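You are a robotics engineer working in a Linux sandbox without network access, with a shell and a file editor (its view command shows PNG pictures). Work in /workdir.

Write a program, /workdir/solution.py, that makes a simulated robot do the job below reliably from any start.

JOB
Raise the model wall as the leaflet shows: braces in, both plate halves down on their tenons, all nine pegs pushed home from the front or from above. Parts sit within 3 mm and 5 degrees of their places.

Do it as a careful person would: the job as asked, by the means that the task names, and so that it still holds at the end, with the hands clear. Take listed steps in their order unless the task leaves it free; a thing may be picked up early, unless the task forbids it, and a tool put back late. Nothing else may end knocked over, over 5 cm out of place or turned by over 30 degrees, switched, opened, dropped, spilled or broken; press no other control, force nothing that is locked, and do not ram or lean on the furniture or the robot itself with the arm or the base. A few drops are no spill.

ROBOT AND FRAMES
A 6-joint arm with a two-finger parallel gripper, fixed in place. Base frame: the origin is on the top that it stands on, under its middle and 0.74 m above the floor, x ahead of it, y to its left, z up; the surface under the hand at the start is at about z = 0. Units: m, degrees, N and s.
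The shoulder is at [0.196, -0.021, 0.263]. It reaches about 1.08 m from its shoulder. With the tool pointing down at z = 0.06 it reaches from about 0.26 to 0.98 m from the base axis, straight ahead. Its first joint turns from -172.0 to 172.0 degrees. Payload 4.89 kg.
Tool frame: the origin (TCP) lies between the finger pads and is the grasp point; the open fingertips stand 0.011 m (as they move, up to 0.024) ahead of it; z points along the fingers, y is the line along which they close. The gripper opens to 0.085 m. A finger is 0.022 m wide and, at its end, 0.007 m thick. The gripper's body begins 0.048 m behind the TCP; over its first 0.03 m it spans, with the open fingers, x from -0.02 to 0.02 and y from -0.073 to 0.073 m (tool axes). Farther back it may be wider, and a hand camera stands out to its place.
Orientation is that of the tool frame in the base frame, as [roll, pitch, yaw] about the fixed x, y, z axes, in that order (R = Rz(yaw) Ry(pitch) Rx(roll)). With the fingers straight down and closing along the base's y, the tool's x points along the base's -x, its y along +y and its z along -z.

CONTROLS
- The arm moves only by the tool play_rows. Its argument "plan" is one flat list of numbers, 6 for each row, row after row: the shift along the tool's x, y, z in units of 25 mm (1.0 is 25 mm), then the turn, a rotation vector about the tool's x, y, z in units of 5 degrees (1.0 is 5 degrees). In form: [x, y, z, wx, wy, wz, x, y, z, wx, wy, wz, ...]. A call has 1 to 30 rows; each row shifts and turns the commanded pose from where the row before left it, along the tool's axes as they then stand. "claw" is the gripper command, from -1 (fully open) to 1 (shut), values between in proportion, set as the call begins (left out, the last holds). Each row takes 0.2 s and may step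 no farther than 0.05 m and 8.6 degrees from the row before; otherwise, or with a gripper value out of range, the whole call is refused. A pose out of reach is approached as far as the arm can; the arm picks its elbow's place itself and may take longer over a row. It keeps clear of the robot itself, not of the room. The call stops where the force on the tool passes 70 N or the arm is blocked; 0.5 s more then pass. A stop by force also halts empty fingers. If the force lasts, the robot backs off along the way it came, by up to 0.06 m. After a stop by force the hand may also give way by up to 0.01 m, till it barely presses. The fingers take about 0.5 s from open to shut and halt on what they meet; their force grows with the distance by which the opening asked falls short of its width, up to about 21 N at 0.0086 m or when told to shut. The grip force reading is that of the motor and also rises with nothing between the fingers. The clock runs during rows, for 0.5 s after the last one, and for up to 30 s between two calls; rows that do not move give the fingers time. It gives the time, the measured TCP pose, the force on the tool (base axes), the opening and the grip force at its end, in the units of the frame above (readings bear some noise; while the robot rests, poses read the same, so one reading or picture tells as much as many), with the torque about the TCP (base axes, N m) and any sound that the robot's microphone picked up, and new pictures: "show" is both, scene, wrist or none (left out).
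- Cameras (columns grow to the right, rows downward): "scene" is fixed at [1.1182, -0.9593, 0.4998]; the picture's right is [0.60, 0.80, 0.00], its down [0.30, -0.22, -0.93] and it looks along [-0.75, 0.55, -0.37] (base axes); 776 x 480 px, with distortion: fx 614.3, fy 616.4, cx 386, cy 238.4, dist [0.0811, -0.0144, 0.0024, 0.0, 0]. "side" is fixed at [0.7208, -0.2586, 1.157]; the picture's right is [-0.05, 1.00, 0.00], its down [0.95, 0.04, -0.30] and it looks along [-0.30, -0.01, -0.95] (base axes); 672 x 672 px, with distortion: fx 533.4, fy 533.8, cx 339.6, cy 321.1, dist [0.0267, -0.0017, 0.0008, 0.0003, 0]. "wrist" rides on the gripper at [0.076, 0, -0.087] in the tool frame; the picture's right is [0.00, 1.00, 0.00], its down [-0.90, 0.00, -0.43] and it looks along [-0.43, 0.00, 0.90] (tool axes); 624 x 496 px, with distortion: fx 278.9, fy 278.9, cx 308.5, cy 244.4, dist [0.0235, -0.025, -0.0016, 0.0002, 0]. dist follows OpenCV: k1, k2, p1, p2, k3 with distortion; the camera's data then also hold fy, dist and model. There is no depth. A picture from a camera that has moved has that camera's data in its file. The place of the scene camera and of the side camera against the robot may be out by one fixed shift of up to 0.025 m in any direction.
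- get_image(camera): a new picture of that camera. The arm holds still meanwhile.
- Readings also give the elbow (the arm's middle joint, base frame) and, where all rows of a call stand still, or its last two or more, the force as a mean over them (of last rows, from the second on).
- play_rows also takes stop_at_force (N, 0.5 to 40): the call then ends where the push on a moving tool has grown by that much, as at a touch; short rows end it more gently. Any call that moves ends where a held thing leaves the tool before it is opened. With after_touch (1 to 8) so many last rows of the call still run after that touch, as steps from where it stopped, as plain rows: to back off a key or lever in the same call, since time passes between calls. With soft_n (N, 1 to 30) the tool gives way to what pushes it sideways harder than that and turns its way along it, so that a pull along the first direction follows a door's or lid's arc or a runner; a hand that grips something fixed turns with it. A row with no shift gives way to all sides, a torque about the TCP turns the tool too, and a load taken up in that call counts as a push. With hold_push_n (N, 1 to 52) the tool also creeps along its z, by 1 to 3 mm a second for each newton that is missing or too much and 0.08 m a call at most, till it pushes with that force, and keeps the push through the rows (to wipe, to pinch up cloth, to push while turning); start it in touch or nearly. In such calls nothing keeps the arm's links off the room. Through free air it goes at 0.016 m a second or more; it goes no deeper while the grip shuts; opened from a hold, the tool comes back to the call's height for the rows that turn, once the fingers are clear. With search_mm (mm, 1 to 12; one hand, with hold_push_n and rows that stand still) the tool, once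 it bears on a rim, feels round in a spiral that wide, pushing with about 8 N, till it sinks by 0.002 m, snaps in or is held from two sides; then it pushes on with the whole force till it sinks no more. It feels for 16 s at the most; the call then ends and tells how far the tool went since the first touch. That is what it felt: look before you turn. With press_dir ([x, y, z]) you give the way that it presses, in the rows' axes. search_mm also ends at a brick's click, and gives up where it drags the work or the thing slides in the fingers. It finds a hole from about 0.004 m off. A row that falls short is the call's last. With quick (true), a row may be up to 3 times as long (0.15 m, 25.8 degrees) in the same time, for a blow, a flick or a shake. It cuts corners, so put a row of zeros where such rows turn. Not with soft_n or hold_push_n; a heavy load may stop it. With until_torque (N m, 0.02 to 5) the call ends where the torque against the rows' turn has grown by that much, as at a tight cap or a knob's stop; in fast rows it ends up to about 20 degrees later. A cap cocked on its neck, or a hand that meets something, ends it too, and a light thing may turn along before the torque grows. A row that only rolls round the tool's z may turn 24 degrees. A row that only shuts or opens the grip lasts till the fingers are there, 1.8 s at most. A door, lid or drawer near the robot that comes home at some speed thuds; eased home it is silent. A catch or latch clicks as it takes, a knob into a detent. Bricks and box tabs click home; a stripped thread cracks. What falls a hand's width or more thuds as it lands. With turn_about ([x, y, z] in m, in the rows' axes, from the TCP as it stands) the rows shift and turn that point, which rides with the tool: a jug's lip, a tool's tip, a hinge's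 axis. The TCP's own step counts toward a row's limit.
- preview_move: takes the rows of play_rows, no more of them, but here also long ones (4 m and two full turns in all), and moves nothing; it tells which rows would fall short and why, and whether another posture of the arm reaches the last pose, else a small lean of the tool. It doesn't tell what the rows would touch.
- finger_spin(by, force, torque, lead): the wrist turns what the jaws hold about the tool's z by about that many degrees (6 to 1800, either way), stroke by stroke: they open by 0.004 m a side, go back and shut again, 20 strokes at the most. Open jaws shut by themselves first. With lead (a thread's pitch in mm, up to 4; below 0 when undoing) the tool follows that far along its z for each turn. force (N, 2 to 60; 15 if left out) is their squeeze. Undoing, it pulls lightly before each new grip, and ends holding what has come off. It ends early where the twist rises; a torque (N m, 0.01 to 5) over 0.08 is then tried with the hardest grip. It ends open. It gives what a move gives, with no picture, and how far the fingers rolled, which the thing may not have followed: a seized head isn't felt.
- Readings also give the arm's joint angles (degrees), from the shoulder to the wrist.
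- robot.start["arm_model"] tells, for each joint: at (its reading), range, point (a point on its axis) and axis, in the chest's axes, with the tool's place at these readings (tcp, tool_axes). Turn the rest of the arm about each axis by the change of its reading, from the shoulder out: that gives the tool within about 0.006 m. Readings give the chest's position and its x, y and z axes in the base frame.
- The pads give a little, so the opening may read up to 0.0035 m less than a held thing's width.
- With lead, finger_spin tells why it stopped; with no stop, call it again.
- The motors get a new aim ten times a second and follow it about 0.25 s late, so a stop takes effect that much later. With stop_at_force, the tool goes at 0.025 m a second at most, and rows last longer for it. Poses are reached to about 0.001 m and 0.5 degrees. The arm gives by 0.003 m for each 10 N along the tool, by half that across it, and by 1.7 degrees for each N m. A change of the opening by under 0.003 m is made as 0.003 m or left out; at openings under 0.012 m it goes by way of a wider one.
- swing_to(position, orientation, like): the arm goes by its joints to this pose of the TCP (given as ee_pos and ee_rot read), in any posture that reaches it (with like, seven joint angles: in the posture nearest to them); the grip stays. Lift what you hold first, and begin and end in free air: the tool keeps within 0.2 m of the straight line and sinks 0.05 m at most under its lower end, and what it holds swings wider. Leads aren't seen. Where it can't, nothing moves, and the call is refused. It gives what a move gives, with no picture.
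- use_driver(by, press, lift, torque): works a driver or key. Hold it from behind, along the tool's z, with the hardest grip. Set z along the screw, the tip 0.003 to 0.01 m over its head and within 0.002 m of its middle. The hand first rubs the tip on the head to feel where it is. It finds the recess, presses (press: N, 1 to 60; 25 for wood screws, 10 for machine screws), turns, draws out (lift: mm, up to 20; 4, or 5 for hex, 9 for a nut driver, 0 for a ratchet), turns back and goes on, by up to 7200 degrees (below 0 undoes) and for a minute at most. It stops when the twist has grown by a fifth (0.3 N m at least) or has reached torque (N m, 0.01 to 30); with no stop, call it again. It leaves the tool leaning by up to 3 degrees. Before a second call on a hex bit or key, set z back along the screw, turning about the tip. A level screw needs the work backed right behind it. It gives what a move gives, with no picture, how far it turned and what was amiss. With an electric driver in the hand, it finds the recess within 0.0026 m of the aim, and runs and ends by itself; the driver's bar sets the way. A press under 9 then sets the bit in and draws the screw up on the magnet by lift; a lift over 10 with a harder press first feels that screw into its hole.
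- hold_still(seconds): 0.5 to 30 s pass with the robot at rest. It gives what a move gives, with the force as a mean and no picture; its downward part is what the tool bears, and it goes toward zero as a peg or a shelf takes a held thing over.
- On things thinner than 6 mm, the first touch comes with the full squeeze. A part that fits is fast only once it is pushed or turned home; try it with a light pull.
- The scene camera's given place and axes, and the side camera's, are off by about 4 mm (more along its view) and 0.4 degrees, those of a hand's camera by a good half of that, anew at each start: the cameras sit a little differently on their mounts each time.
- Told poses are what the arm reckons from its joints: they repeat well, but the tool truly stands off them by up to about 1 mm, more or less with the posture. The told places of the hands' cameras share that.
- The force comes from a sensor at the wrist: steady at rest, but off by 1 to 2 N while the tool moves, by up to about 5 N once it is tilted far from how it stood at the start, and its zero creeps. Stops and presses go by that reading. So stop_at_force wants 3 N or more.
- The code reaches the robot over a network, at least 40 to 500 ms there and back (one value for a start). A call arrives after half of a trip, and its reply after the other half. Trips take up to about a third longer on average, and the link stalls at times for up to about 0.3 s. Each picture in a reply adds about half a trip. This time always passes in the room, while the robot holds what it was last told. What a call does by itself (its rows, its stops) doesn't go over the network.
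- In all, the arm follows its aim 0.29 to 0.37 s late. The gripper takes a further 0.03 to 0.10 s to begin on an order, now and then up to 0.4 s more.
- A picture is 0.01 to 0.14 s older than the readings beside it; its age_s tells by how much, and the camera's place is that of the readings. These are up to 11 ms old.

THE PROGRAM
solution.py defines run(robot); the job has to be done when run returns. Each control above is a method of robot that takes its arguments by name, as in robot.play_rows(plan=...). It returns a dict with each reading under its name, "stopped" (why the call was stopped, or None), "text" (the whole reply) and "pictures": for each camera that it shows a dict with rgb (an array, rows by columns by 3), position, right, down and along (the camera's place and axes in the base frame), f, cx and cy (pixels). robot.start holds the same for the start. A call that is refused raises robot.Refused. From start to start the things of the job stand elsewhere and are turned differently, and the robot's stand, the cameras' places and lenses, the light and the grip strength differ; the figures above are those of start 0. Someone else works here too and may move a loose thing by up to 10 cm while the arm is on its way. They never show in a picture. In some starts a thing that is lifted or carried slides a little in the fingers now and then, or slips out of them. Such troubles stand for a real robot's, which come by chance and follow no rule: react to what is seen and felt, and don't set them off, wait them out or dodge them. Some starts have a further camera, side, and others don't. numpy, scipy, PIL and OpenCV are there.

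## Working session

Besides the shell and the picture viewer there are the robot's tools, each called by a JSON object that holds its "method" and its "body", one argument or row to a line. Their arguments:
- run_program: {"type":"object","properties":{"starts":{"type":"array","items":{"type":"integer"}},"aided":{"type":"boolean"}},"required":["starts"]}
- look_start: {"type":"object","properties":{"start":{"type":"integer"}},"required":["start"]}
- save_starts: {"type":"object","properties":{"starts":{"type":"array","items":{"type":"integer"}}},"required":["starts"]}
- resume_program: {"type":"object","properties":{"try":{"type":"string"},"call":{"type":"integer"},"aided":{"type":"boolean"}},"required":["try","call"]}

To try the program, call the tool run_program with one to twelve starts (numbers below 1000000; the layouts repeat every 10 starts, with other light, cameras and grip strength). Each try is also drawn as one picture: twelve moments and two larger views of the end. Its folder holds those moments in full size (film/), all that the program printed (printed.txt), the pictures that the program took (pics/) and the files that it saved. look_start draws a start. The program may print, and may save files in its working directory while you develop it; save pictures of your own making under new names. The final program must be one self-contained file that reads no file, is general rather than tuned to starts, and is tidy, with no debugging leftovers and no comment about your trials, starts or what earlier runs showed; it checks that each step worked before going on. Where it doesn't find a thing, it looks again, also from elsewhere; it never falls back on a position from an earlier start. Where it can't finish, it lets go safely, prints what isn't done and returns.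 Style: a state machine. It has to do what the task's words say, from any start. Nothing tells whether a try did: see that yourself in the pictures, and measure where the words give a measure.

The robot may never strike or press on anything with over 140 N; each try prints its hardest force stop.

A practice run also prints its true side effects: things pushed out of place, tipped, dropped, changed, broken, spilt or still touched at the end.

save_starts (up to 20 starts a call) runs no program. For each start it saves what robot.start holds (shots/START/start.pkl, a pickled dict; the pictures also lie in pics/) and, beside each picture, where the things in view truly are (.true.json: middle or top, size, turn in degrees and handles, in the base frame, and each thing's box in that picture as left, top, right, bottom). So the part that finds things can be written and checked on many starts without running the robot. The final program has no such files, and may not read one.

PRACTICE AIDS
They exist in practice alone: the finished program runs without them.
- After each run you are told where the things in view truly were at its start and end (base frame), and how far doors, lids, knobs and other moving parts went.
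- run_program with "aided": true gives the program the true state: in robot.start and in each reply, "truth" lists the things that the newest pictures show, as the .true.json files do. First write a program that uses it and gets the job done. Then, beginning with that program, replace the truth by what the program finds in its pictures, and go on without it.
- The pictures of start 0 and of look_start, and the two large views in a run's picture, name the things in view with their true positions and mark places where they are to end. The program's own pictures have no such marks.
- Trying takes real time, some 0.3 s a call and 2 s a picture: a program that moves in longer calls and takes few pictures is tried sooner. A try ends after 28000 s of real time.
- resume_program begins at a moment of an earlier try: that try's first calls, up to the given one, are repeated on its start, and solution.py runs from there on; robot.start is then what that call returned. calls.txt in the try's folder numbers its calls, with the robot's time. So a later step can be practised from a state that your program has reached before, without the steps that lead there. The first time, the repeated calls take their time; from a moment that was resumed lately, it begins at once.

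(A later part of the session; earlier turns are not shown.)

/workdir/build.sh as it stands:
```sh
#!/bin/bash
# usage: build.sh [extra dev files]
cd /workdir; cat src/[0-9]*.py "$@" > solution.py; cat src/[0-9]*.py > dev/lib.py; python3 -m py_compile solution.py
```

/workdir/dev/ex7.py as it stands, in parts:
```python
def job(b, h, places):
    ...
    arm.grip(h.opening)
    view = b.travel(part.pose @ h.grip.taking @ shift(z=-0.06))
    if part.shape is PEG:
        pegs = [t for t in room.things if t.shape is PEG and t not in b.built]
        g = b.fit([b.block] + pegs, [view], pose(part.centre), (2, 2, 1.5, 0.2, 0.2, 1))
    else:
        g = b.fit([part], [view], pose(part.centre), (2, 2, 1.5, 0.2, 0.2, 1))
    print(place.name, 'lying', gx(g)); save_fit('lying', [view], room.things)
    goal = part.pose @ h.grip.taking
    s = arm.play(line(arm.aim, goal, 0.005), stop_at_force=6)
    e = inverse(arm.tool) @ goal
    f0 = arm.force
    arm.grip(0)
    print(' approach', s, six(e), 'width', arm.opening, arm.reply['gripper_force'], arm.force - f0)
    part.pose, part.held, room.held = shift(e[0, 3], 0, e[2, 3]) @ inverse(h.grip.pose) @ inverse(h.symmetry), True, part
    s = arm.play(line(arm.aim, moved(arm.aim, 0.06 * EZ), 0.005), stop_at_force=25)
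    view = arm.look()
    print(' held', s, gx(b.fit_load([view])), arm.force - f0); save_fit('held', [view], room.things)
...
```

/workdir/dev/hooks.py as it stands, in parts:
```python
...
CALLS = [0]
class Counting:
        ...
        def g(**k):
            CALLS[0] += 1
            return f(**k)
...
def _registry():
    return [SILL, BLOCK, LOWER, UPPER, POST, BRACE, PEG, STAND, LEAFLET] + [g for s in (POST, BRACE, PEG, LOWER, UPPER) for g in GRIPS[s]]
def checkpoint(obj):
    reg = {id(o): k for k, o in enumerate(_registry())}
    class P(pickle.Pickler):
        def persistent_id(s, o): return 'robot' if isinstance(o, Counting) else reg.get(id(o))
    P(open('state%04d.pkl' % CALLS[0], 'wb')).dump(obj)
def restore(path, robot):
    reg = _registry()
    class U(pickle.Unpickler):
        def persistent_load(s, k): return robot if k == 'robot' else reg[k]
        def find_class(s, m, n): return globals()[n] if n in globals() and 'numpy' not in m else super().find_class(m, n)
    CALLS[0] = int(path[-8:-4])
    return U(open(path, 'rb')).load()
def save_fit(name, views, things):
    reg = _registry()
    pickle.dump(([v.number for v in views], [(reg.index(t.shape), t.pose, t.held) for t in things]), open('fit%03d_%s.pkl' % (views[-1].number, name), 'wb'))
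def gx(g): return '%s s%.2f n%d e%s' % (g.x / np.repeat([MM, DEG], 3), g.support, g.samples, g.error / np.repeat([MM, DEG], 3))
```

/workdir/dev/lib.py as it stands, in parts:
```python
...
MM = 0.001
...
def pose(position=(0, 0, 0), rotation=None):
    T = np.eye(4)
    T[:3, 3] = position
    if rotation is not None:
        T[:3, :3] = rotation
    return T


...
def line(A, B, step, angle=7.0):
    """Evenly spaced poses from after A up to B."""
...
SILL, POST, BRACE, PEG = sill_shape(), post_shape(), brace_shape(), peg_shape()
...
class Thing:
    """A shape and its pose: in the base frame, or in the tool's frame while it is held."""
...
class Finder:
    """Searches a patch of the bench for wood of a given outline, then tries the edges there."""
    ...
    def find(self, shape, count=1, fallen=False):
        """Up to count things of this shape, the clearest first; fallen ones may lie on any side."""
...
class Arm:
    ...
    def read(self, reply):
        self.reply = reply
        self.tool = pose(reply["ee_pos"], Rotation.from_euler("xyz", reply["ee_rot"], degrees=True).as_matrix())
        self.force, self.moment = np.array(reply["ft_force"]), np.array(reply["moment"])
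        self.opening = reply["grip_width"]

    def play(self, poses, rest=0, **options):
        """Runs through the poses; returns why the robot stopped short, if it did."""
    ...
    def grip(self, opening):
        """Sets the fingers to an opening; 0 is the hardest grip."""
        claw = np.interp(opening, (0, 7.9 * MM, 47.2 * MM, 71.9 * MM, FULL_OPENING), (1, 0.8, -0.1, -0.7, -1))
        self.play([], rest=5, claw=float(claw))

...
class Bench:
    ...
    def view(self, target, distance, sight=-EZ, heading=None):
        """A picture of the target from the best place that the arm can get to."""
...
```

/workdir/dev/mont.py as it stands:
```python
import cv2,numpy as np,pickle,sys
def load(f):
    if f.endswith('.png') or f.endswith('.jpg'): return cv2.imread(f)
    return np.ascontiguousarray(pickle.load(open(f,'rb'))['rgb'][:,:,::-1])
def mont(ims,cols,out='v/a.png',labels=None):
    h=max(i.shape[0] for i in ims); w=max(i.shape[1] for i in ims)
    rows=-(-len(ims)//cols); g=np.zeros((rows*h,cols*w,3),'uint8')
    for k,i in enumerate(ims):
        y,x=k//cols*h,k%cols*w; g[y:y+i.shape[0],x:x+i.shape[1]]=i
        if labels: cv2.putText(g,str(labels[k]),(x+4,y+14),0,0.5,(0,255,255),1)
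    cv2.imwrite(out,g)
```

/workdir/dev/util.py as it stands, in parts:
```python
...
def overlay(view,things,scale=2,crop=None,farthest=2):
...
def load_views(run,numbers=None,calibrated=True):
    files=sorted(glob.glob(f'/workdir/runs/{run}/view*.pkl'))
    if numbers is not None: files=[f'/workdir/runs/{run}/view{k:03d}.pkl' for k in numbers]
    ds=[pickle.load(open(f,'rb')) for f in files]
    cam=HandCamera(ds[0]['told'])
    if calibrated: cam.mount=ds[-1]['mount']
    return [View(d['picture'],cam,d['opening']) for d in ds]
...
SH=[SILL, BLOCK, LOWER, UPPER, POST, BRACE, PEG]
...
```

```bash
cd /workdir && cat src/50_kinematics.py src/60_room.py src/65_plan.py
```

```text
# ---------------------------------------------------------------- the arm's kinematics

class Kinematics:
    """The six-joint arm with its elbow up, built from the model that the robot tells."""

    def __init__(self, start):
        model = start["arm_model"]
        used = [k for k, (low, high) in enumerate(model["range"]) if high > low]
        self.used = used
        self.limits = np.array(model["range"], float)[used] * DEG
        q = np.array(model["at"], float)[used] * DEG
        point = np.array(model["point"], float)[used] + start["chest position"]
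        normal = np.array([-np.sin(q[0]), np.cos(q[0]), 0])
        tool_z = np.array(model["tool_axes"], float)[2]
        tcp = np.array(model["tcp"]) + start["chest position"]

        def length(a, b):
            return np.linalg.norm(np.cross(b - a, normal))

        self.base = point[0]
        self.upper_arm, self.forearm = length(point[1], point[2]), length(point[2], point[3])
        self.hand = (tcp - point[4]) @ tool_z
        wrist = tcp - self.hand * tool_z
        self.wrist_link, self.offset = length(point[3], wrist), (wrist - self.base) @ normal

    def joints(self, reading):
        return np.array(reading["joint angles"], float)[self.used] * DEG

    def frames(self, q):
        """The shoulder's axis, the elbow, the first wrist joint, the wrist's centre and the tool's pose."""
        radial = np.array([np.cos(q[0]), np.sin(q[0]), 0])
        normal = np.array([-radial[1], radial[0], 0])
        elbow = self.base + self.upper_arm * (np.sin(q[1]) * radial + np.cos(q[1]) * EZ)
        first = elbow + self.forearm * (np.sin(q[1] + q[2]) * radial + np.cos(q[1] + q[2]) * EZ)
        pitch = q[1] + q[2] - q[3]
        link = np.cos(pitch) * radial - np.sin(pitch) * EZ
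        down = -np.sin(pitch) * radial - np.cos(pitch) * EZ
        wrist = first + self.offset * normal + self.wrist_link * link
        z = np.sin(q[4]) * down + np.cos(q[4]) * normal
        side = np.sin(q[4]) * normal - np.cos(q[4]) * down
        x = -np.cos(q[5]) * link + np.sin(q[5]) * side
        y = np.cos(q[5]) * side + np.sin(q[5]) * link
        return normal, elbow, first, wrist, pose(wrist + self.hand * z, np.column_stack([x, y, z]))

    def tool(self, q):
        return self.frames(q)[-1]

    def solve(self, T):
        """The joint angles for a pose of the tool, or None."""
        x, y, z = T[:3, :3].T
        wrist = T[:3, 3] - self.hand * z - self.base
        distance = np.hypot(wrist[0], wrist[1])
        if distance < self.offset + 0.03:
            return None
        q0 = np.arctan2(wrist[1], wrist[0]) - np.arcsin(self.offset / distance)
        radial = np.array([np.cos(q0), np.sin(q0), 0])
        q4 = np.arccos(np.clip(z[1] * radial[0] - z[0] * radial[1], -1, 1))
        pitch = np.arctan2(-z @ radial, -z[2])
        link = np.cos(pitch) * radial - np.sin(pitch) * EZ
        first = wrist - self.wrist_link * link
        out, up = first @ radial, first[2]
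        cosine = (out ** 2 + up ** 2 - self.upper_arm ** 2 - self.forearm ** 2) / (2 * self.upper_arm * self.forearm)
        if abs(cosine) > 1:
            return None
        q2 = np.arccos(cosine)
        q1 = np.arctan2(out, up) - np.arctan2(self.forearm * np.sin(q2), self.upper_arm + self.forearm * cosine)
        return np.array([q0, q1, q2, q1 + q2 - pitch, q4, np.arctan2(y @ link, -x @ link)])

    def slack(self, q):
        """Degrees left to the nearest joint limit, stretched elbow or straight wrist."""
        return min((q - self.limits[:, 0]).min(), (self.limits[:, 1] - q).min(),
                   q[2] - 16 * DEG, q[4] - 14 * DEG, 166 * DEG - q[4]) / DEG


# ---------------------------------------------------------------- clearances and routes

STAND = Shape([box(-130, 160, -280, 120, 0, 105), box(-140, -40, -230, -130, 105, 1200)], step=8 * MM)
# All the room behind the wall's left half that the leaning leaflet may take up (the wall's frame).
LEAFLET = Shape([[box(-580, 10, 125, 450, 0, 0)[0], box(-580, 10, 270, 450, 0, 290)[1]]], step=8 * MM)


def gripper_shape(opening, cache={}):
    key = round(opening / (0.5 * MM))
    if key not in cache:
        hulls = [hull_planes(np.reshape(s, (-1, 3)) * MM) for s in hand_solids(opening) + FITTINGS]
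        cache[key] = hand_points(opening), hulls
    return cache[key]


class Room:
    """All that is known to stand about, and the ways through it."""

    FAR = 0.04
    LEVEL = -3 * MM  # The arm may reckon the bench's top to be this low.

    def __init__(self, kinematics):
        self.kinematics = kinematics
        self.things, self.held = [], None
        self.fixtures = [Thing(STAND, pose())]

    def arm_spheres(self, q):
        """Centres and radii along the arm; the first few are the column and the upper arm."""
        normal, elbow, first, wrist, tool = self.kinematics.frames(q)
        base, z = self.kinematics.base, tool[:3, 2]
        second = first + self.kinematics.offset * normal
        links = [(base - 0.12 * EZ, base + 0.02 * EZ, 0.065), (base, base + 0.158 * normal, 0.062),
                 (base + 0.138 * normal, elbow + 0.138 * normal, 0.055), (elbow + 0.007 * normal, first + 0.007 * normal, 0.042),
                 (elbow + 0.02 * normal, elbow + 0.15 * normal, 0.06), (first - 0.015 * normal, second, 0.042),
                 (second - 0.1 * (wrist - second), wrist, 0.042), (wrist - 0.02 * z, wrist + 0.08 * z, 0.042)]
        spheres = [np.column_stack([np.linspace(a, b, 2 + int(np.linalg.norm(b - a) / 0.03)),
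                                    np.full(2 + int(np.linalg.norm(b - a) / 0.03), radius)]) for a, b, radius in links]
        return np.vstack(spheres), sum(map(len, spheres[:4]))

    def gap(self, points, others, radii=0.0):
        """The least distance from points (or spheres) to the other things, up to FAR."""
        least = self.FAR
        radii = np.broadcast_to(radii, len(points))
        for other in others:
            local = apply(inverse(other.pose), points)
            outside = np.linalg.norm(np.maximum(np.abs(local - other.shape.centre) - other.shape.half, 0), axis=1)
            near = outside - radii < least
            if near.any():
                least = min(least, (np.maximum(other.shape.depth(local[near]), np.where(outside[near] > 0, outside[near], -1))
                                    - radii[near]).min())
        return least

    def hand_gap(self, tool, opening, others):
        points, hulls = gripper_shape(opening)
        points = apply(tool, points)
        others = [o for o in others if np.linalg.norm(o.centre - tool[:3, 3]) < o.shape.radius + 0.22]
        least = min(self.gap(points, others), points[:, 2].min() - self.LEVEL)
        if others and least < 0.02:
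            local = apply(inverse(tool), np.vstack([apply(o.pose, o.shape.outline) for o in others]))
            local = local[(np.abs(local[:, :2]).max(1) < 0.11) & (local[:, 2] < 0.045)]
            for hull in hulls if len(local) else ():
                least = min(least, max((local @ hull[:, :3].T + hull[:, 3]).max(1).min(), least - 0.005))
        return least

    def load_gap(self, tool, load, others):
        T = load.at(tool)
        points = apply(T, load.shape.outline)
        others = [o for o in others if np.linalg.norm(o.centre - apply(T, load.shape.centre)) < o.shape.radius + load.shape.radius + self.FAR]
        least = min(self.gap(points, others), points[:, 2].min() - self.LEVEL)
        if others:
            least = min(least, self.gap(np.vstack([apply(o.pose, o.shape.outline) for o in others]), [Thing(load.shape, T)]))
        return least

    def clearance(self, tool, opening, load=None, ignore=()):
        """How near the arm, the hand and its load come to anything; far below zero if out of reach."""
        q = self.kinematics.solve(tool)
        if q is None or self.kinematics.slack(q) < 1:
            return -1.0
        others = [t for t in self.things + self.fixtures if not t.held and t not in ignore]
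        spheres, inner = self.arm_spheres(q)
        moving = spheres[5:]
        least = min(self.gap(moving[:, :3], others, moving[:, 3]) + 0.005, (moving[:, 2] - moving[:, 3]).min(),
                    self.hand_gap(tool, opening, others))
        points = apply(tool, gripper_shape(opening)[0][::6])
        if load:
            least = min(least, self.load_gap(tool, load, others))
            points = np.vstack([points, apply(load.at(tool), load.shape.outline[::3])])
        points = np.column_stack([points, np.zeros(len(points))])
        outer = np.vstack([points, spheres[-8:]])
        body = np.vstack([spheres[:inner - 3]])
        spacing = np.linalg.norm(outer[:, None, :3] - body[:, :3], axis=2) - outer[:, 3:] - body[:, 3]
        return min(least, spacing.min())

    def sweep(self, A, B):
        """Poses from after A up to B, with the joints turning evenly."""
        a, b = self.kinematics.solve(A), self.kinematics.solve(B)
        if a is None or b is None:
            return None
        count = 1
        while True:
            poses = [self.kinematics.tool(a + s * (b - a)) for s in np.linspace(0, 1, count + 1)]
            steps = np.array([apart(P, Q) for P, Q in zip(poses, poses[1:])]).max(0) / (0.04, 7.8)
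            if steps.max() <= 1:
                return poses[1:]
            count = max(count + 1, int(count * steps.max()))

    def route(self, A, B, opening, margin=0.02):
        """A clear way from A to B: out along the fingers and up, across by the joints, and in again."""
        known = {}

        def clearance(T):
            key = np.round(T, 4).tobytes()
            if key not in known:
                known[key] = self.clearance(T, opening, self.held)
            return known[key]

        def leg(end):
            """The ways out from an end, each clear as far as that end allows."""
            for back, up in itertools.product((0, 0.06, 0.13), (0, 0.05, 0.11, 0.19, 0.28)):
                behind = end @ shift(z=-back)
                poses = (line(end, behind, 0.02) if back else []) + (line(behind, moved(behind, up * EZ), 0.03) if up else [])
                yield back + up, [end] + poses

        def clear(poses, ends):
            for T in poses[len(poses) // 2:] + poses[:len(poses) // 2]:
                need = min([margin] + [clearance(E) - 0.002 + 0.1 * apart(T, E)[0] for E in ends])
                if clearance(T) < need:
                    return False
            return True

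        if clearance(B) < 0:
            return None
        ways = sorted(itertools.product(leg(A), leg(B)), key=lambda way: way[0][0] + way[1][0])
        for (_, out), (_, back_in) in ways:
            if clear(out, [A]) and clear(back_in, [B]):
                across = self.sweep(out[-1], back_in[-1])
                if across and clear(across + [pose((P[:3, 3] + Q[:3, 3]) / 2, Q[:3, :3]) for P, Q in zip(across, across[1:])], [A, B]):
                    return out[1:] + across[:-1] + back_in[::-1]
        return None


# ---------------------------------------------------------------- the leaflet's steps and the grips

class Place:
    """A part's seat in the wall's frame, the way in, how deep that is, and the places that take it."""

    def __init__(self, name, shape, seat, way, travel, hosts=()):
        self.name, self.shape, self.seat = name, shape, seat
        self.way, self.travel, self.hosts = way, travel * MM, hosts
        self.part, self.home, self.failures = None, False, 0


def leaflet():
    """The places, in the order of the leaflet's steps."""
    shoulder = SILL_TOP + POST_HEIGHT
    posts = [Place(f"{name} post", POST, shift(x * MM, 0, SILL_TOP * MM), -EZ, 26)
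             for name, x in zip(("left", "middle", "right"), POSTS_X)]
    braces = []
    for number, (k, side) in enumerate(((0, 1), (1, -1), (1, 1), (2, -1)), 1):
        centre = np.array([POSTS_X[k] + side * (POST_WIDTH + BRACE_RUN) / 2, 0, shoulder - BRACE_RUN / 2]) * MM
        seat = pose(centre, axes(side * EY, side * EX + EZ))
        braces.append(Place(f"brace {number}", BRACE, seat, -side * EX, 18.5, [posts[k]]))
    lower = Place("lower plate half", LOWER, shift(z=shoulder * MM), -EZ, 21, posts[:2] + braces[:2])
    upper = Place("upper plate half", UPPER, shift(z=shoulder * MM), -EZ, 21, posts[2:] + braces[2:] + [lower])
    holes = [(upper, (s * LAP_PEG_X, 0, PLATE_HEIGHT), EZ) for s in (-1, 1)]
    holes += [(plate, (x, -HALF_DEPTH, PEG_HOLE_Z), -EY) for plate, row in ((lower, LOWER_HOLES_X), (upper, UPPER_HOLES_X)) for x in row]
    pegs = [Place(f"peg {number}", PEG, plate.seat @ pose(np.array(mouth) * MM, axes(out, EX)), -out, PEG_SHANK, [plate])
            for number, (plate, mouth, out) in enumerate(holes, 1)]
    return posts + braces + [lower, upper] + pegs


class Grip:
    """The tool's pose in a part's frame, the width held, and how much less it is liked than the best.

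    With a roll, the hand leans sideways to take the part, which then turns to lie flat on the pads.
    """

    def __init__(self, centre, z, x, depth, width, cost, roll=0):
        self.width, self.cost = width * MM, cost
        middle, back = pose(np.array(centre) * MM, axes(z, x)), shift(z=depth * MM - fingertip(self.width))
        self.pose, self.taking = middle @ back, middle @ turn(EX, roll) @ back


def leaning(z, towards, degrees):
    return np.cos(degrees * DEG) * np.array(z) + np.sin(degrees * DEG) * np.array(towards)


def post_grips():
    for side, lean, height, depth in itertools.product((EX, -EX, EY, -EY), (45, 37, 53, 30, 60, 22), (70, 55, 90, 110), (12, 4)):
        yield Grip((0, 0, height), leaning(-side, -EZ, lean), -EZ, depth, 44 if side[0] else 40,
                   abs(lean - 45) / 15 + abs(height - 70) / 15 + (12 - depth) / 8)


def brace_grips():
    for face, end, along, roll in itertools.product((1, -1), (1, -1), (0, 6, -6, 12, -12), (0, 7, -7, 14, -14)):
        yield Grip((along, 0, 0), -face * EZ, end * EX, 6.5 - abs(roll) * 0.28, 21, abs(along) / 12 + abs(roll) / 5, roll)


def plate_grips(balance):
    for end, offset, lean in itertools.product((1, -1), (0, -12, 12, -25, 25), (0, 15, -15, 30, -30)):
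        yield Grip((balance + offset, 0, PLATE_HEIGHT), leaning(-EZ, EX, lean), end * EX, 30, 44, abs(offset) / 8 + abs(lean) / 15)


def peg_grips():
    for angle, (lean, cost) in itertools.product(range(0, 360, 45), ((0, 0), (-12, 0.3), (-24, 1), (-33, 2), (12, 2), (24, 4))):
        side = leaning(EX, EY, angle)
        yield Grip((0, 0, PEG_HEAD - 8), leaning(-EZ, side, lean), side, 6.5 - abs(lean) / 9, 12.8, cost)


GRIPS = {POST: list(post_grips()), BRACE: list(brace_grips()), PEG: list(peg_grips()),
         LOWER: list(plate_grips(-119)), UPPER: list(plate_grips(128))}
SYMMETRIES = {POST: [np.eye(4), turn(EZ, 180)], BRACE: [np.eye(4), turn(EY, 180)], LOWER: [np.eye(4)], UPPER: [np.eye(4)],
              PEG: [turn(EZ, angle) for angle in range(0, 360, 45)]}

JAW_ROOMS = {14 * MM: 0, 9 * MM: 0.4, 5.5 * MM: 1.2}  # How much wider than a part the jaws may open, and the cost.


class Handling:
    """One way to bring a part to a place."""

    def __init__(self, place, part, grip, opening, symmetry, cost):
        self.place, self.part, self.grip, self.opening = place, part, grip, opening
        self.symmetry, self.cost = symmetry, cost


class Planner:
    """Chooses which part goes where next, and how it is held."""

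    def __init__(self, room, wall):
        self.room, self.wall = room, wall

    def difficulty(self, poses, opening, part):
        """A cost for working at these poses: infinite if one is blocked, and high if they are cramped."""
        cost, kinematics = 0.0, self.room.kinematics
        for tool in poses:
            clearance = self.room.clearance(tool, opening, ignore=[part])
            if clearance < 1 * MM:
                return np.inf
            slack = kinematics.slack(kinematics.solve(tool))
            cost = max(cost, max(0, 1 - clearance / (8 * MM)) + 4 * max(0, 1 - slack / 12) ** 2 + 0.6 * max(0, 1 - slack / 30))
        return cost

    def picking(self, part, grip):
        """The cost of taking the part by this grip, and how far to open for it."""
        tool = part.pose @ grip.taking
        lowest = apply(tool, gripper_shape(grip.width)[0])[:, 2].min() - apply(part.pose, part.shape.corners)[:, 2].min()
        options = [(np.inf, 0.0)]
        for room, cost in JAW_ROOMS.items():
            opening = grip.width + room
            if tool[2, 2] < -0.4 and lowest > 1 * MM and cost < min(options)[0] and self.room.hand_gap(tool, opening, [part]) > 0.5 * MM:
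                options.append((cost + self.difficulty([tool, tool @ shift(z=-0.06), moved(tool, 0.06 * EZ)], opening, part), opening))
        return min(options)

    def placing(self, place, part, tool_in_part, width):
        tool = self.wall @ place.seat @ tool_in_part
        before = moved(tool, -(place.travel + 0.012) * self.wall[:3, :3] @ place.way)
        return self.difficulty([tool, before, tool @ shift(z=-0.05)], width + 7 * MM, part)

    def best(self, place, parts):
        """The best way to bring one of these parts to the place, or None."""
        best, bound, placings = None, np.inf, {}
        for grip, part in itertools.product(sorted(GRIPS[place.shape], key=lambda g: g.cost), parts):
            cost = grip.cost + 1.5 * part.misses.count(grip)
            picking, opening = self.picking(part, grip) if cost < bound else (np.inf, 0)
            cost += picking
            for symmetry in SYMMETRIES[place.shape]:
                if cost < bound:
                    key = (np.round(symmetry @ grip.pose, 4) + 0.0).tobytes()
                    if key not in placings:
                        placings[key] = self.placing(place, part, symmetry @ grip.pose, grip.width)
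                    if cost + placings[key] < bound:
                        bound = cost + placings[key]
                        best = Handling(place, part, grip, opening, symmetry, bound)
        return best

    def first(self, places, parts):
        """The handling to begin with so that the other parts can still be fetched and set."""
        known = {}

        def outlook(places, parts):
            if not places or not parts:
                return 0.0, None
            if (places, parts) not in known:
                options = [(1e4, None)]
                for place, part in itertools.product(places, parts):
                    handling = self.best(place, [part])
                    if handling:
                        lying, part.pose = part.pose, self.wall @ place.seat
                        options.append((handling.cost ** 2 + outlook(places - {place}, parts - {part})[0] * 0.99, handling))
                        part.pose = lying
                known[places, parts] = min(options, key=lambda option: option[0])
            return known[places, parts]

        return outlook(frozenset(places), frozenset(parts))[1]
```

```bash
cd /workdir && cat src/70_arm.py src/80_bench.py dev/util.py; ls start0/pics runs
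```

```text
# ---------------------------------------------------------------- the arm

class Trouble(Exception):
    """A step didn't go as planned."""


class Arm:
    """Moves the tool through poses, and keeps what the robot last told."""

    def __init__(self, robot):
        self.robot = robot
        self.kinematics = Kinematics(robot.start)
        self.read(robot.start)
        self.aim = self.tool
        self.camera = HandCamera(inverse(self.tool) @ camera_pose(robot.start["pictures"]["wrist"]))

    def read(self, reply):
        self.reply = reply
        self.tool = pose(reply["ee_pos"], Rotation.from_euler("xyz", reply["ee_rot"], degrees=True).as_matrix())
        self.force, self.moment = np.array(reply["ft_force"]), np.array(reply["moment"])
        self.opening = reply["grip_width"]

    def play(self, poses, rest=0, **options):
        """Runs through the poses; returns why the robot stopped short, if it did."""
        poses = list(poses)
        poses += [poses[-1] if poses else self.aim] * rest
        for first in range(0, len(poses), 30):
            chunk, plan = poses[first:first + 30], []
            for A, B in zip([self.aim] + chunk, chunk):
                step = inverse(A) @ B
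                plan += list(step[:3, 3] / 0.025) + list(rotvec(step) / DEG / 5)
            last = first + 30 >= len(poses)
            self.read(self.robot.play_rows(plan=[float(v) for v in plan],
                                           **{k: v for k, v in options.items() if last or k != "show"}))
            if self.reply["stopped"] or "out of reach" in self.reply["text"]:
                self.aim = self.nearest([self.aim] + chunk)
                return self.reply["stopped"] or "out of reach"
            self.aim = chunk[-1]
        return None

    def nearest(self, poses):
        """The pose on a path that the tool has got to."""
        fine = [T for A, B in zip(poses, poses[1:]) for T in [A] + line(A, B, 0.3 * MM, 0.2)]
        best = min(fine, key=lambda T: np.dot(apart(T, self.tool), (1, 0.002)))
        return best if np.dot(apart(best, self.tool), (1, 0.002)) < 0.01 else self.tool

    def grip(self, opening):
        """Sets the fingers to an opening; 0 is the hardest grip."""
        claw = np.interp(opening, (0, 7.9 * MM, 47.2 * MM, 71.9 * MM, FULL_OPENING), (1, 0.8, -0.1, -0.7, -1))
        self.play([], rest=5, claw=float(claw))

    def look(self, poses=()):
        """Ends a move at rest with a picture of the hand's camera."""
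        stopped = self.play(poses, rest=2, show="wrist")
        if stopped:
            raise Trouble(stopped)
        return View(self.reply["pictures"]["wrist"], self.camera, self.opening)

    def settle(self, goal, tolerance=0.25 * MM, tries=4):
        """Moves straight to the goal and corrects what the readings show to be left."""
        for attempt in range(tries):
            distance, degrees = apart(self.tool, goal)
            if distance < tolerance and degrees < 0.2:
                break
            aim = goal if distance > 0.003 else self.aim @ inverse(self.tool) @ goal
            stopped = self.play(line(self.aim, aim, 0.015, 4), rest=2)
            if stopped:
                raise Trouble(stopped)


# ---------------------------------------------------------------- looking about and getting about

BENCH = (-0.66, 0.64, -0.36, 0.3)


class Bench:
    """The arm in the room: it travels, looks, and keeps the room's things up to date."""

    def __init__(self, robot):
        self.arm = Arm(robot)
        self.room = Room(self.arm.kinematics)
        self.sill = self.block = None

    def route(self, goal):
        return self.room.route(self.arm.aim, goal, self.arm.opening)

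    def travel(self, goal):
        """Goes to the goal by a clear route and takes a picture there."""
        poses = self.route(goal)
        if poses is None:
            raise Trouble("no clear route")
        return self.arm.look(poses)

    def viewpoints(self, target, distance, sight, heading):
        """Poses of the tool that show the target, with their cost.

        The camera should look along sight, with its picture's bottom towards heading (None: any way).
        """
        kinematics = self.arm.kinematics
        here = kinematics.joints(self.arm.reply)
        outward = unit((target - kinematics.base) * (1, 1, 0))
        upright = axes(sight, (outward if heading is None else heading) - 0.3 * EZ)
        leans = [(0, 0)] + [(size, way) for size in (12, 25, 40) for way in range(0, 360, 60)]
        for (size, way), roll, farther in itertools.product(leans, (0, 20, -20, 45, -45, 90, -90, 135, -135), (1, 1.25)):
            frame = pose(target, upright) @ turn(leaning(EX, EY, way), size) @ turn(EZ, roll - 90)
            tool = frame @ shift(z=-distance * farther) @ turn(EX, -14) @ inverse(self.arm.camera.mount)
            q = kinematics.solve(tool)
            if q is not None and kinematics.slack(q) > 8:
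                yield size / 12 + abs(roll) / (200 if heading is None else 25) + 8 * (farther - 1) + np.abs(q - here).max(), tool

    def view(self, target, distance, sight=-EZ, heading=None):
        """A picture of the target from the best place that the arm can get to."""
        options = sorted(self.viewpoints(target, distance, unit(sight), heading), key=lambda option: option[0])
        clear = (tool for _, tool in options if self.room.clearance(tool, self.arm.opening, self.room.held) > 0.025)
        for tool in itertools.islice(clear, 6):
            poses = self.route(tool)
            if poses is not None:
                return self.arm.look(poses)
        raise Trouble("no place to look from")

    def wall_view(self, point, distance, sight=-EZ, heading=-EY):
        """The same, with all of it given in the wall's frame."""
        wall = self.sill.pose
        return self.view(apply(wall, np.array(point)), distance, wall[:3, :3] @ sight,
                         None if heading is None else wall[:3, :3] @ heading)

    def find_sill(self):
        arm, base = self.arm, self.arm.kinematics.base
        arm.play(line(arm.aim, moved(arm.aim, max(0.0, 0.42 - arm.aim[2, 3]) * EZ), 0.04), claw=-1.0)
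        for bearing in (-20, 20, -55, 55, 0, -85, 90):
            target = base * (1, 1, 0) + 0.4 * leaning(EX, EY, bearing)
            view = self.view(target, 0.58, heading=unit(target - base))
            found = Finder([view], [], pose(target), (-0.45, 0.45, -0.45, 0.45), 5 * MM).find(SILL)
            if found and view.sees(apply(found[0].pose, SILL.outline), ()).mean() > 0.8:
                self.sill = found[0]
                self.room.things = [self.sill]
                self.room.fixtures.append(Thing(LEAFLET, self.sill.pose))
                return view
        raise Trouble("the sill is nowhere to be seen")

    def calibrate(self):
        """Finds where the camera truly sits, from views of the sill from all sides."""
        stations = [(-0.12, EX * 0.6, -EX), (-0.1, EY * 0.7, -EY), (-0.08, -EX * 0.6, EX), (0.0, -EY * 0.3, -EY), (0.1, EY * 0.5, -EX)]
        views = [self.wall_view((x, 0, 0.04), 0.26, slant - EZ, heading) for x, slant, heading in stations]
        guess = calibrate(self.sill, views)
        if guess.support < 0.6:
            raise Trouble("the sill doesn't look as it should")
        return views

    def sweep(self):
        return [self.wall_view((x, -0.05, 0), 0.48) for x in (0.4, 0.12, -0.16, -0.44)]

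    def survey(self):
        """Finds the sill, calibrates the camera and finds the loose parts."""
        self.find_sill()
        near, far = self.calibrate(), self.sweep()
        finder = Finder(far, [self.sill], self.sill.pose, BENCH, 3 * MM)
        for shape, count in ((BLOCK, 1), (POST, 3), (BRACE, 4), (LOWER, 1), (UPPER, 1)):
            self.room.things += finder.find(shape, count)
        guesses = [Guess([thing], pose(thing.centre), (2, 2, 1.5, 0.3, 0.3, 1)) for thing in self.room.things]
        refine(guesses, near + far, self.room.things, farthest=0.7, play=0.3 * MM, free_mount=True)
        self.wall, self.built = self.sill.pose, [self.sill]
        self.block = [thing for thing in self.room.things if thing.shape is BLOCK][0]
        self.room.things += [Thing(PEG, self.block.pose @ pose(np.array([i, j, 0]) * BLOCK_PITCH * MM + BLOCK_TOP * MM * EZ))
                             for i, j in itertools.product((-1, 0, 1), repeat=2)]

    def fit(self, things, views, frame, spread, search=True):
        guess = Guess(things, frame, spread)
        if search:
            scan(guess, views, self.room.things)
        refine([guess], views, self.room.things, farthest=0.35)
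        return guess

    def fit_load(self, views, loose=1.0):
        pads = shift(z=fingertip(views[0].opening) - 10 * MM)
        return self.fit([self.room.held], views, pads, (1.5 * loose, 0.5, 1.5 * loose, 0.5, 1.5 * loose, 0.5))

    def fit_wall(self, views, point):
        """Places all that is built as the arm now reckons it, near this point of the wall."""
        change = self.wall @ inverse(self.sill.pose)
        for thing in self.built:
            thing.pose = change @ thing.pose
        return self.fit(self.built, views, self.wall @ pose(point), (1.5, 1.5, 1.5, 0.15, 0.15, 0.15))

import sys,time,pickle,json,glob,os; sys.path.insert(0,'/workdir/dev')
from lib import *
from mont import mont
np.set_printoptions(precision=3,suppress=True,linewidth=200)
def from_truth(t):
    c=np.array(t['centre'],float); y=t['yaw']; n=t['name']
    if n=='model post': return Thing(POST,pose(c)@turn(EZ,y)@turn(EY,90)@shift(0,0,-.0695))
    if n=='knee brace': return Thing(BRACE,pose(c)@turn(EZ,y)@shift(0,.005,0))
    if n.startswith('lower'): return Thing(LOWER,pose((c[0],c[1],0))@turn(EZ,y)@shift(.0985,0,0))
    if n.startswith('upper'): return Thing(UPPER,pose((c[0],c[1],0))@turn(EZ,y)@shift(-.1085,0,0))
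    return Thing(PEG,pose((c[0],c[1],.05))@turn(EZ,y))
def overlay(view,things,scale=2,crop=None,farthest=2):
    im=np.ascontiguousarray(view.image[:,:,::-1].astype(np.uint8))
    x0,y0,x1,y1=crop or (0,0,im.shape[1],im.shape[0])
    im=cv2.resize(im[y0:y1,x0:x1],None,fx=scale,fy=scale,interpolation=cv2.INTER_CUBIC)
    for t in things:
        e=Edges(t,view,things,farthest)
        if e.count:
            for p in view.project(apply(t.at(view.tool),e.point)):
                q=((p-(x0,y0)+0.5)*scale-0.5)
                cv2.circle(im,(int(round(q[0]*8)),int(round(q[1]*8))),5,(255,0,255) if t.held else (0,255,0),-1,cv2.LINE_AA,3)
    return im
def load_views(run,numbers=None,calibrated=True):
    files=sorted(glob.glob(f'/workdir/runs/{run}/view*.pkl'))
    if numbers is not None: files=[f'/workdir/runs/{run}/view{k:03d}.pkl' for k in numbers]
    ds=[pickle.load(open(f,'rb')) for f in files]
    cam=HandCamera(ds[0]['told'])
    if calibrated: cam.mount=ds[-1]['mount']
    return [View(d['picture'],cam,d['opening']) for d in ds]
def six(T): return np.concatenate([T[:3,3]/MM,rotvec(T)/DEG])
def rpy(T): return np.concatenate([T[:3,3]/MM,Rotation.from_matrix(T[:3,:3]).as_euler('xyz',degrees=True)])
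SH=[SILL, BLOCK, LOWER, UPPER, POST, BRACE, PEG]
def why(room,tool,opening,ignore=(),load=None):
    K=room.kinematics; q=K.solve(tool)
    if q is None: return 'no ik'
    others=[t for t in room.things+room.fixtures if not t.held and t not in ignore]; sp,inner=room.arm_spheres(q); m=sp[5:]
    names={SILL:'sill',BLOCK:'block',LOWER:'lower',UPPER:'upper',POST:'post',BRACE:'brace',PEG:'peg',STAND:'stand',LEAFLET:'leaflet'}
    r=[(room.gap(m[:,:3],[o],m[:,3])+.005,'arm-'+names[o.shape]) for o in others]+[(room.hand_gap(tool,opening,[o]),'hand-'+names[o.shape]) for o in others]
    if load: r+=[(room.load_gap(tool,load,[o]),'load-'+names[o.shape]) for o in others]
    r.sort(); return np.round(q/DEG).astype(int).tolist(),round(room.clearance(tool,opening,load,ignore)*1e3,1),[(round(a*1e3,1),b) for a,b in r[:2]]
runs:
002_start0
003_start0
004_start0
005_start0
006_start0
007_start0
007_start4
008_start1
008_start2
008_start3
008_start5
008_start6
008_start7
008_start8
008_start9
009_start1

start0/pics:
000_scene.json
000_scene.png
000_side.json
000_side.png
000_wrist.json
000_wrist.png
```

View /workdir/start0/pics/000_scene.png

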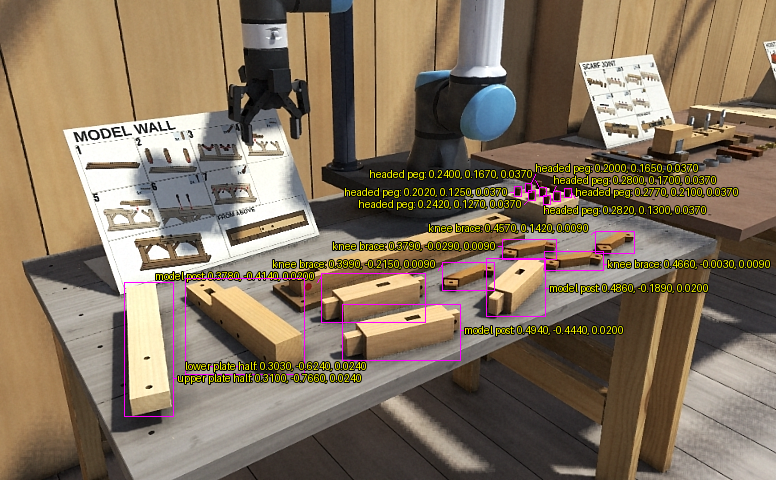

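View /workdir/start0/pics/000_side.png

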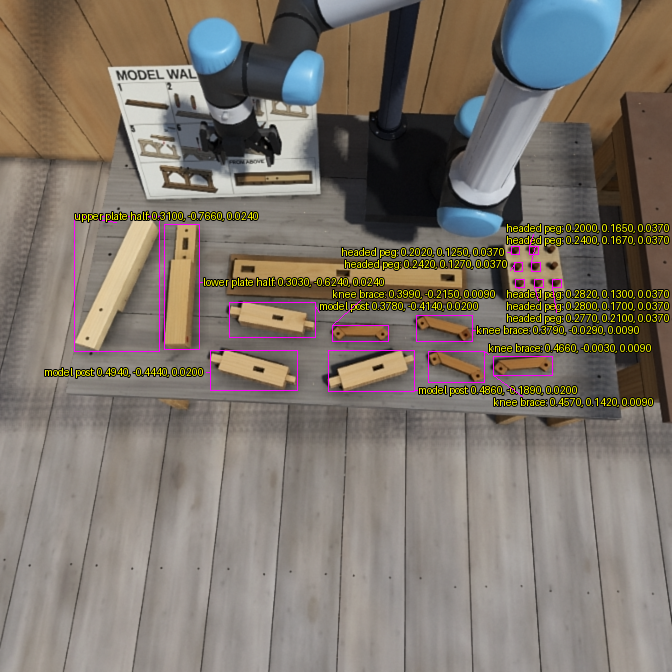

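```bash
cd /workdir && python3 - <<'E'
import re
s=open('dev/hooks.py').read()
a=s.index('def checkpoint'); b=s.index('def save_fit')
s=s[:a]+'''def checkpoint(obj):
    reg = {id(o): k for k, o in enumerate(_registry())}
    G = globals()
    class P(pickle.Pickler):
        def persistent_id(s, o):
            if isinstance(o, Counting): return 'robot'
            if isinstance(o, type) and G.get(o.__name__) is o and o.__module__ == Thing.__module__: return 'cls:' + o.__name__
            return reg.get(id(o))
    P(open('state%04d.pkl' % CALLS[0], 'wb')).dump(obj)
def restore(path, robot):
    reg = _registry()
    G = globals()
    class U(pickle.Unpickler):
        def persistent_load(s, k): return robot if k == 'robot' else G[k[4:]] if isinstance(k, str) else reg[k]
    CALLS[0] = int(path[-8:-4])
    return U(open(path, 'rb')).load()
'''+s[b:]
open('dev/hooks.py','w').write(s)
E
./build.sh dev/hooks.py dev/ex7.py
```

```text
(no output)
```

{"method": "run_program", "body": {
  "starts": [1]
}}

```text
start 1: the program crashed; ended at 94 s after 30 calls; force stops 0; side effects: wm post0 is still touched; picture: runs/010_start1/film.png
truly, at the start (base frame, m): model post middle [0.527, -0.424, 0.02], turned 91.0 degrees; model post middle [0.439, -0.399, 0.02], turned 83.0 degrees; model post middle [0.544, -0.187, 0.02], turned 86.0 degrees; knee brace middle [0.422, -0.207, 0.009], turned 101.0 degrees; knee brace middle [0.433, -0.062, 0.009], turned 116.0 degrees; knee brace middle [0.539, 0.041, 0.009], turned 80.0 degrees; knee brace middle [0.428, 0.138, 0.009], turned 97.0 degrees; lower plate half middle [0.323, -0.602, 0.024], turned 171.0 degrees; upper plate half middle [0.394, -0.71, 0.024], turned 178.0 degrees; headed peg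 middle [0.31, 0.12, 0.037], turned 65.0 degrees; headed peg middle [0.274, 0.137, 0.037], turned 65.0 degrees; headed peg middle [0.237, 0.154, 0.037], turned 65.0 degrees; headed peg middle [0.327, 0.156, 0.037], turned 65.0 degrees; headed peg middle [0.29, 0.173, 0.037], turned 65.0 degrees; headed peg middle [0.254, 0.19, 0.037], turned 65.0 degrees; headed peg middle [0.344, 0.192, 0.037], turned 65.0 degrees
truly, at the end (base frame, m): model post middle [0.31, -0.484, 0.119], turned -91.0 degrees; model post middle [0.439, -0.399, 0.02], turned 83.0 degrees; model post middle [0.544, -0.187, 0.02], turned 86.0 degrees; knee brace middle [0.422, -0.207, 0.009], turned 101.0 degrees; knee brace middle [0.433, -0.062, 0.009], turned 116.0 degrees; knee brace middle [0.539, 0.041, 0.009], turned 80.0 degrees; knee brace middle [0.428, 0.138, 0.009], turned 97.0 degrees; lower plate half middle [0.323, -0.602, 0.024], turned 171.0 degrees; upper plate half middle [0.394, -0.71, 0.024], turned 178.0 degrees; headed peg middle [0.31, 0.12, 0.037], turned 65.0 degrees; headed peg middle [0.274, 0.137, 0.037], turned 65.0 degrees; headed peg middle [0.237, 0.154, 0.037], turned 65.0 degrees; headed peg middle [0.327, 0.156, 0.037], turned 65.0 degrees; headed peg middle [0.29, 0.173, 0.037], turned 65.0 degrees; headed peg middle [0.254, 0.19, 0.037], turned 65.0 degrees; headed peg middle [0.344, 0.192, 0.037], turned 65.0 degrees
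left post lying [-4.    1.09 -0.6  -0.01  0.   -0.36] s0.29 n288 e[0.07 0.21 0.21 0.18 0.2  0.06]
 approach None [-0.34  0.96 -0.34 -0.27 -0.05  0.29] width 0.044 25.3 [-0.5 -0.1  0.1]
 held None [-0.64 -0.04 -1.49 -0.44 -0.1  -0.11] s0.46 n148 e[0.17 0.15 0.26 0.31 0.39 0.34] [-0.2  0.  -2.2]
 load [-2.25 -0.17  0.18  0.05 -3.14 -0.34] s0.19 n156 e[0.13 0.13 0.17 0.29 0.15 0.32]
 wall [-0.67 -0.31  0.01 -0.11  0.03 -0.02] s0.88 n234 e[0.16 0.1  0.12 0.07 0.08 0.05]
 at entry [ 1.5  2.  38.3  0.   0.   0. ] [-0.9   1.91 -0.65]
    [ 1.3  1.5 38.1  1.  -0.1  2.6] 
    [ 1.4  0.8 37.3  1.6 -2.   6.9] 
    [ 1.2  0.1 36.1  2.6 -4.1  9.1] 
    [ 1.7 -0.4 35.3  3.2 -3.3 11.3] 
    [ 2.  -0.1 34.8  4.1 -4.  13.4] 
    [ 2.  -0.1 34.7  5.8 -3.8 19.3] 
    [ 2.1  0.1 34.7  7.5 -4.7 24.1] 
 load [ 1.72  0.62  0.82  0.17 -0.01 -0.14] s0.18 n179 e[0.15 0.11 0.25 0.29 0.21 0.33] depth 34.65659445734316
Traceback (most recent call last):
  File "solution.py", line 1354, in run
    job(b, h, places)
    ~~~^^^^^^^^^^^^^^
  File "solution.py", line 1331, in job
    if depth > place.travel * 0.7: raise Trouble('stuck')
                                   ^^^^^^^^^^^^^^^^^^^^^^
<run_path>.Trouble: stuck
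```

```bash
cd /workdir && export OMP_NUM_THREADS=1 OPENBLAS_NUM_THREADS=1; ls runs/010_start1; cat dev/mont.py; cat > dev/showfit.py <<'E'
from util import *
def load_fit(run,f):
    nums,things=pickle.load(open(f,'rb'))
    vs=load_views(run,nums)
    return vs,[Thing(SH[k],T,h) for k,T,h in things]
if __name__=='__main__':
    run=sys.argv[1]; ims=[]
    for pat in sys.argv[2:]:
        for f in sorted(glob.glob(f'/workdir/runs/{run}/fit{pat}*.pkl')):
            vs,things=load_fit(run,f)
            ims+=[overlay(v,things,1.3,farthest=.4) for v in vs]
    while len(ims)%2: ims.append(ims[0]*0)
    cv2.imwrite('/workdir/v/a.png',np.vstack([np.hstack(ims[i:i+2]) for i in range(0,len(ims),2)]))
E
python3 dev/showfit.py 010_start1 0
```

```text
calls.txt
film
film.png
fit010_lying.pkl
fit011_held.pkl
fit012_stand.pkl
fit013_in.pkl
pics
printed.txt
solution.py
state0011.pkl
view000.pkl
view001.pkl
view002.pkl
view003.pkl
view004.pkl
view005.pkl
view006.pkl
view007.pkl
view008.pkl
view009.pkl
view010.pkl
view011.pkl
view012.pkl
view013.pkl
import cv2,numpy as np,pickle,sys
def load(f):
    if f.endswith('.png') or f.endswith('.jpg'): return cv2.imread(f)
    return np.ascontiguousarray(pickle.load(open(f,'rb'))['rgb'][:,:,::-1])
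def mont(ims,cols,out='v/a.png',labels=None):
    h=max(i.shape[0] for i in ims); w=max(i.shape[1] for i in ims)
    rows=-(-len(ims)//cols); g=np.zeros((rows*h,cols*w,3),'uint8')
    for k,i in enumerate(ims):
        y,x=k//cols*h,k%cols*w; g[y:y+i.shape[0],x:x+i.shape[1]]=i
        if labels: cv2.putText(g,str(labels[k]),(x+4,y+14),0,0.5,(0,255,255),1)
    cv2.imwrite(out,g)
```

View /workdir/v/a.png

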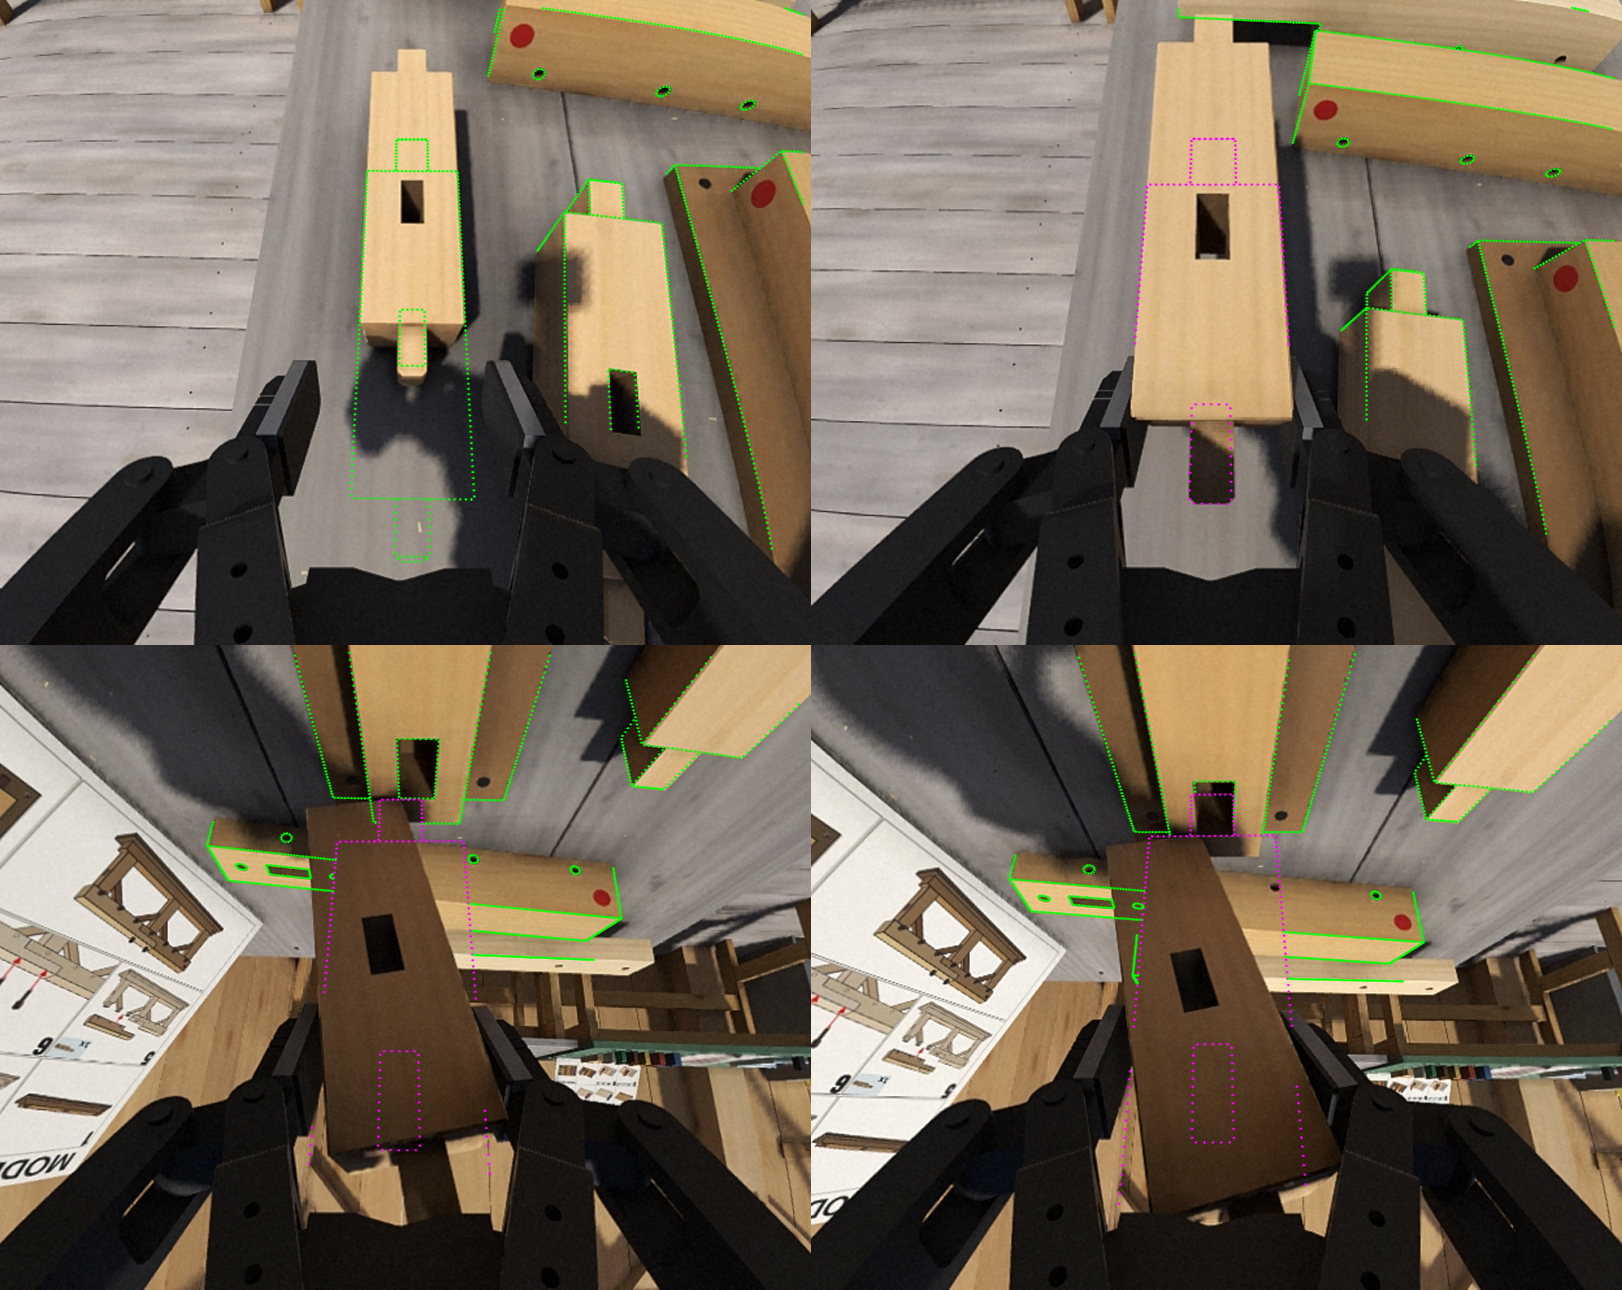

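```bash
cd /workdir && python3 - <<'E'
s=open('dev/ex7.py').read()
s=s.replace("""    goal = part.pose @ h.grip.taking
    s = arm.play(line(arm.aim, goal, 0.005), stop_at_force=6)""","""    if g.support < 0.6:
        t = b.block if part.shape is PEG else part
        c = t.centre; room.things.remove(t)
        views = [b.view(c, 0.4)]
        found = Finder(views, [x for x in room.things if not (x.shape is PEG and x not in b.built)], pose(c * (1, 1, 0)), (-.3, .3, -.3, .3), 3 * MM).find(t.shape, 1)
        print(' refound', found[0].centre - c); room.things += found
        return
    goal = part.pose @ h.grip.taking
    s = arm.play(line(arm.aim, goal, 0.005), stop_at_force=6)""")
open('dev/ex7.py','w').write(s)
E
./build.sh dev/hooks.py dev/ex7.py
```

```text
(no output)
```

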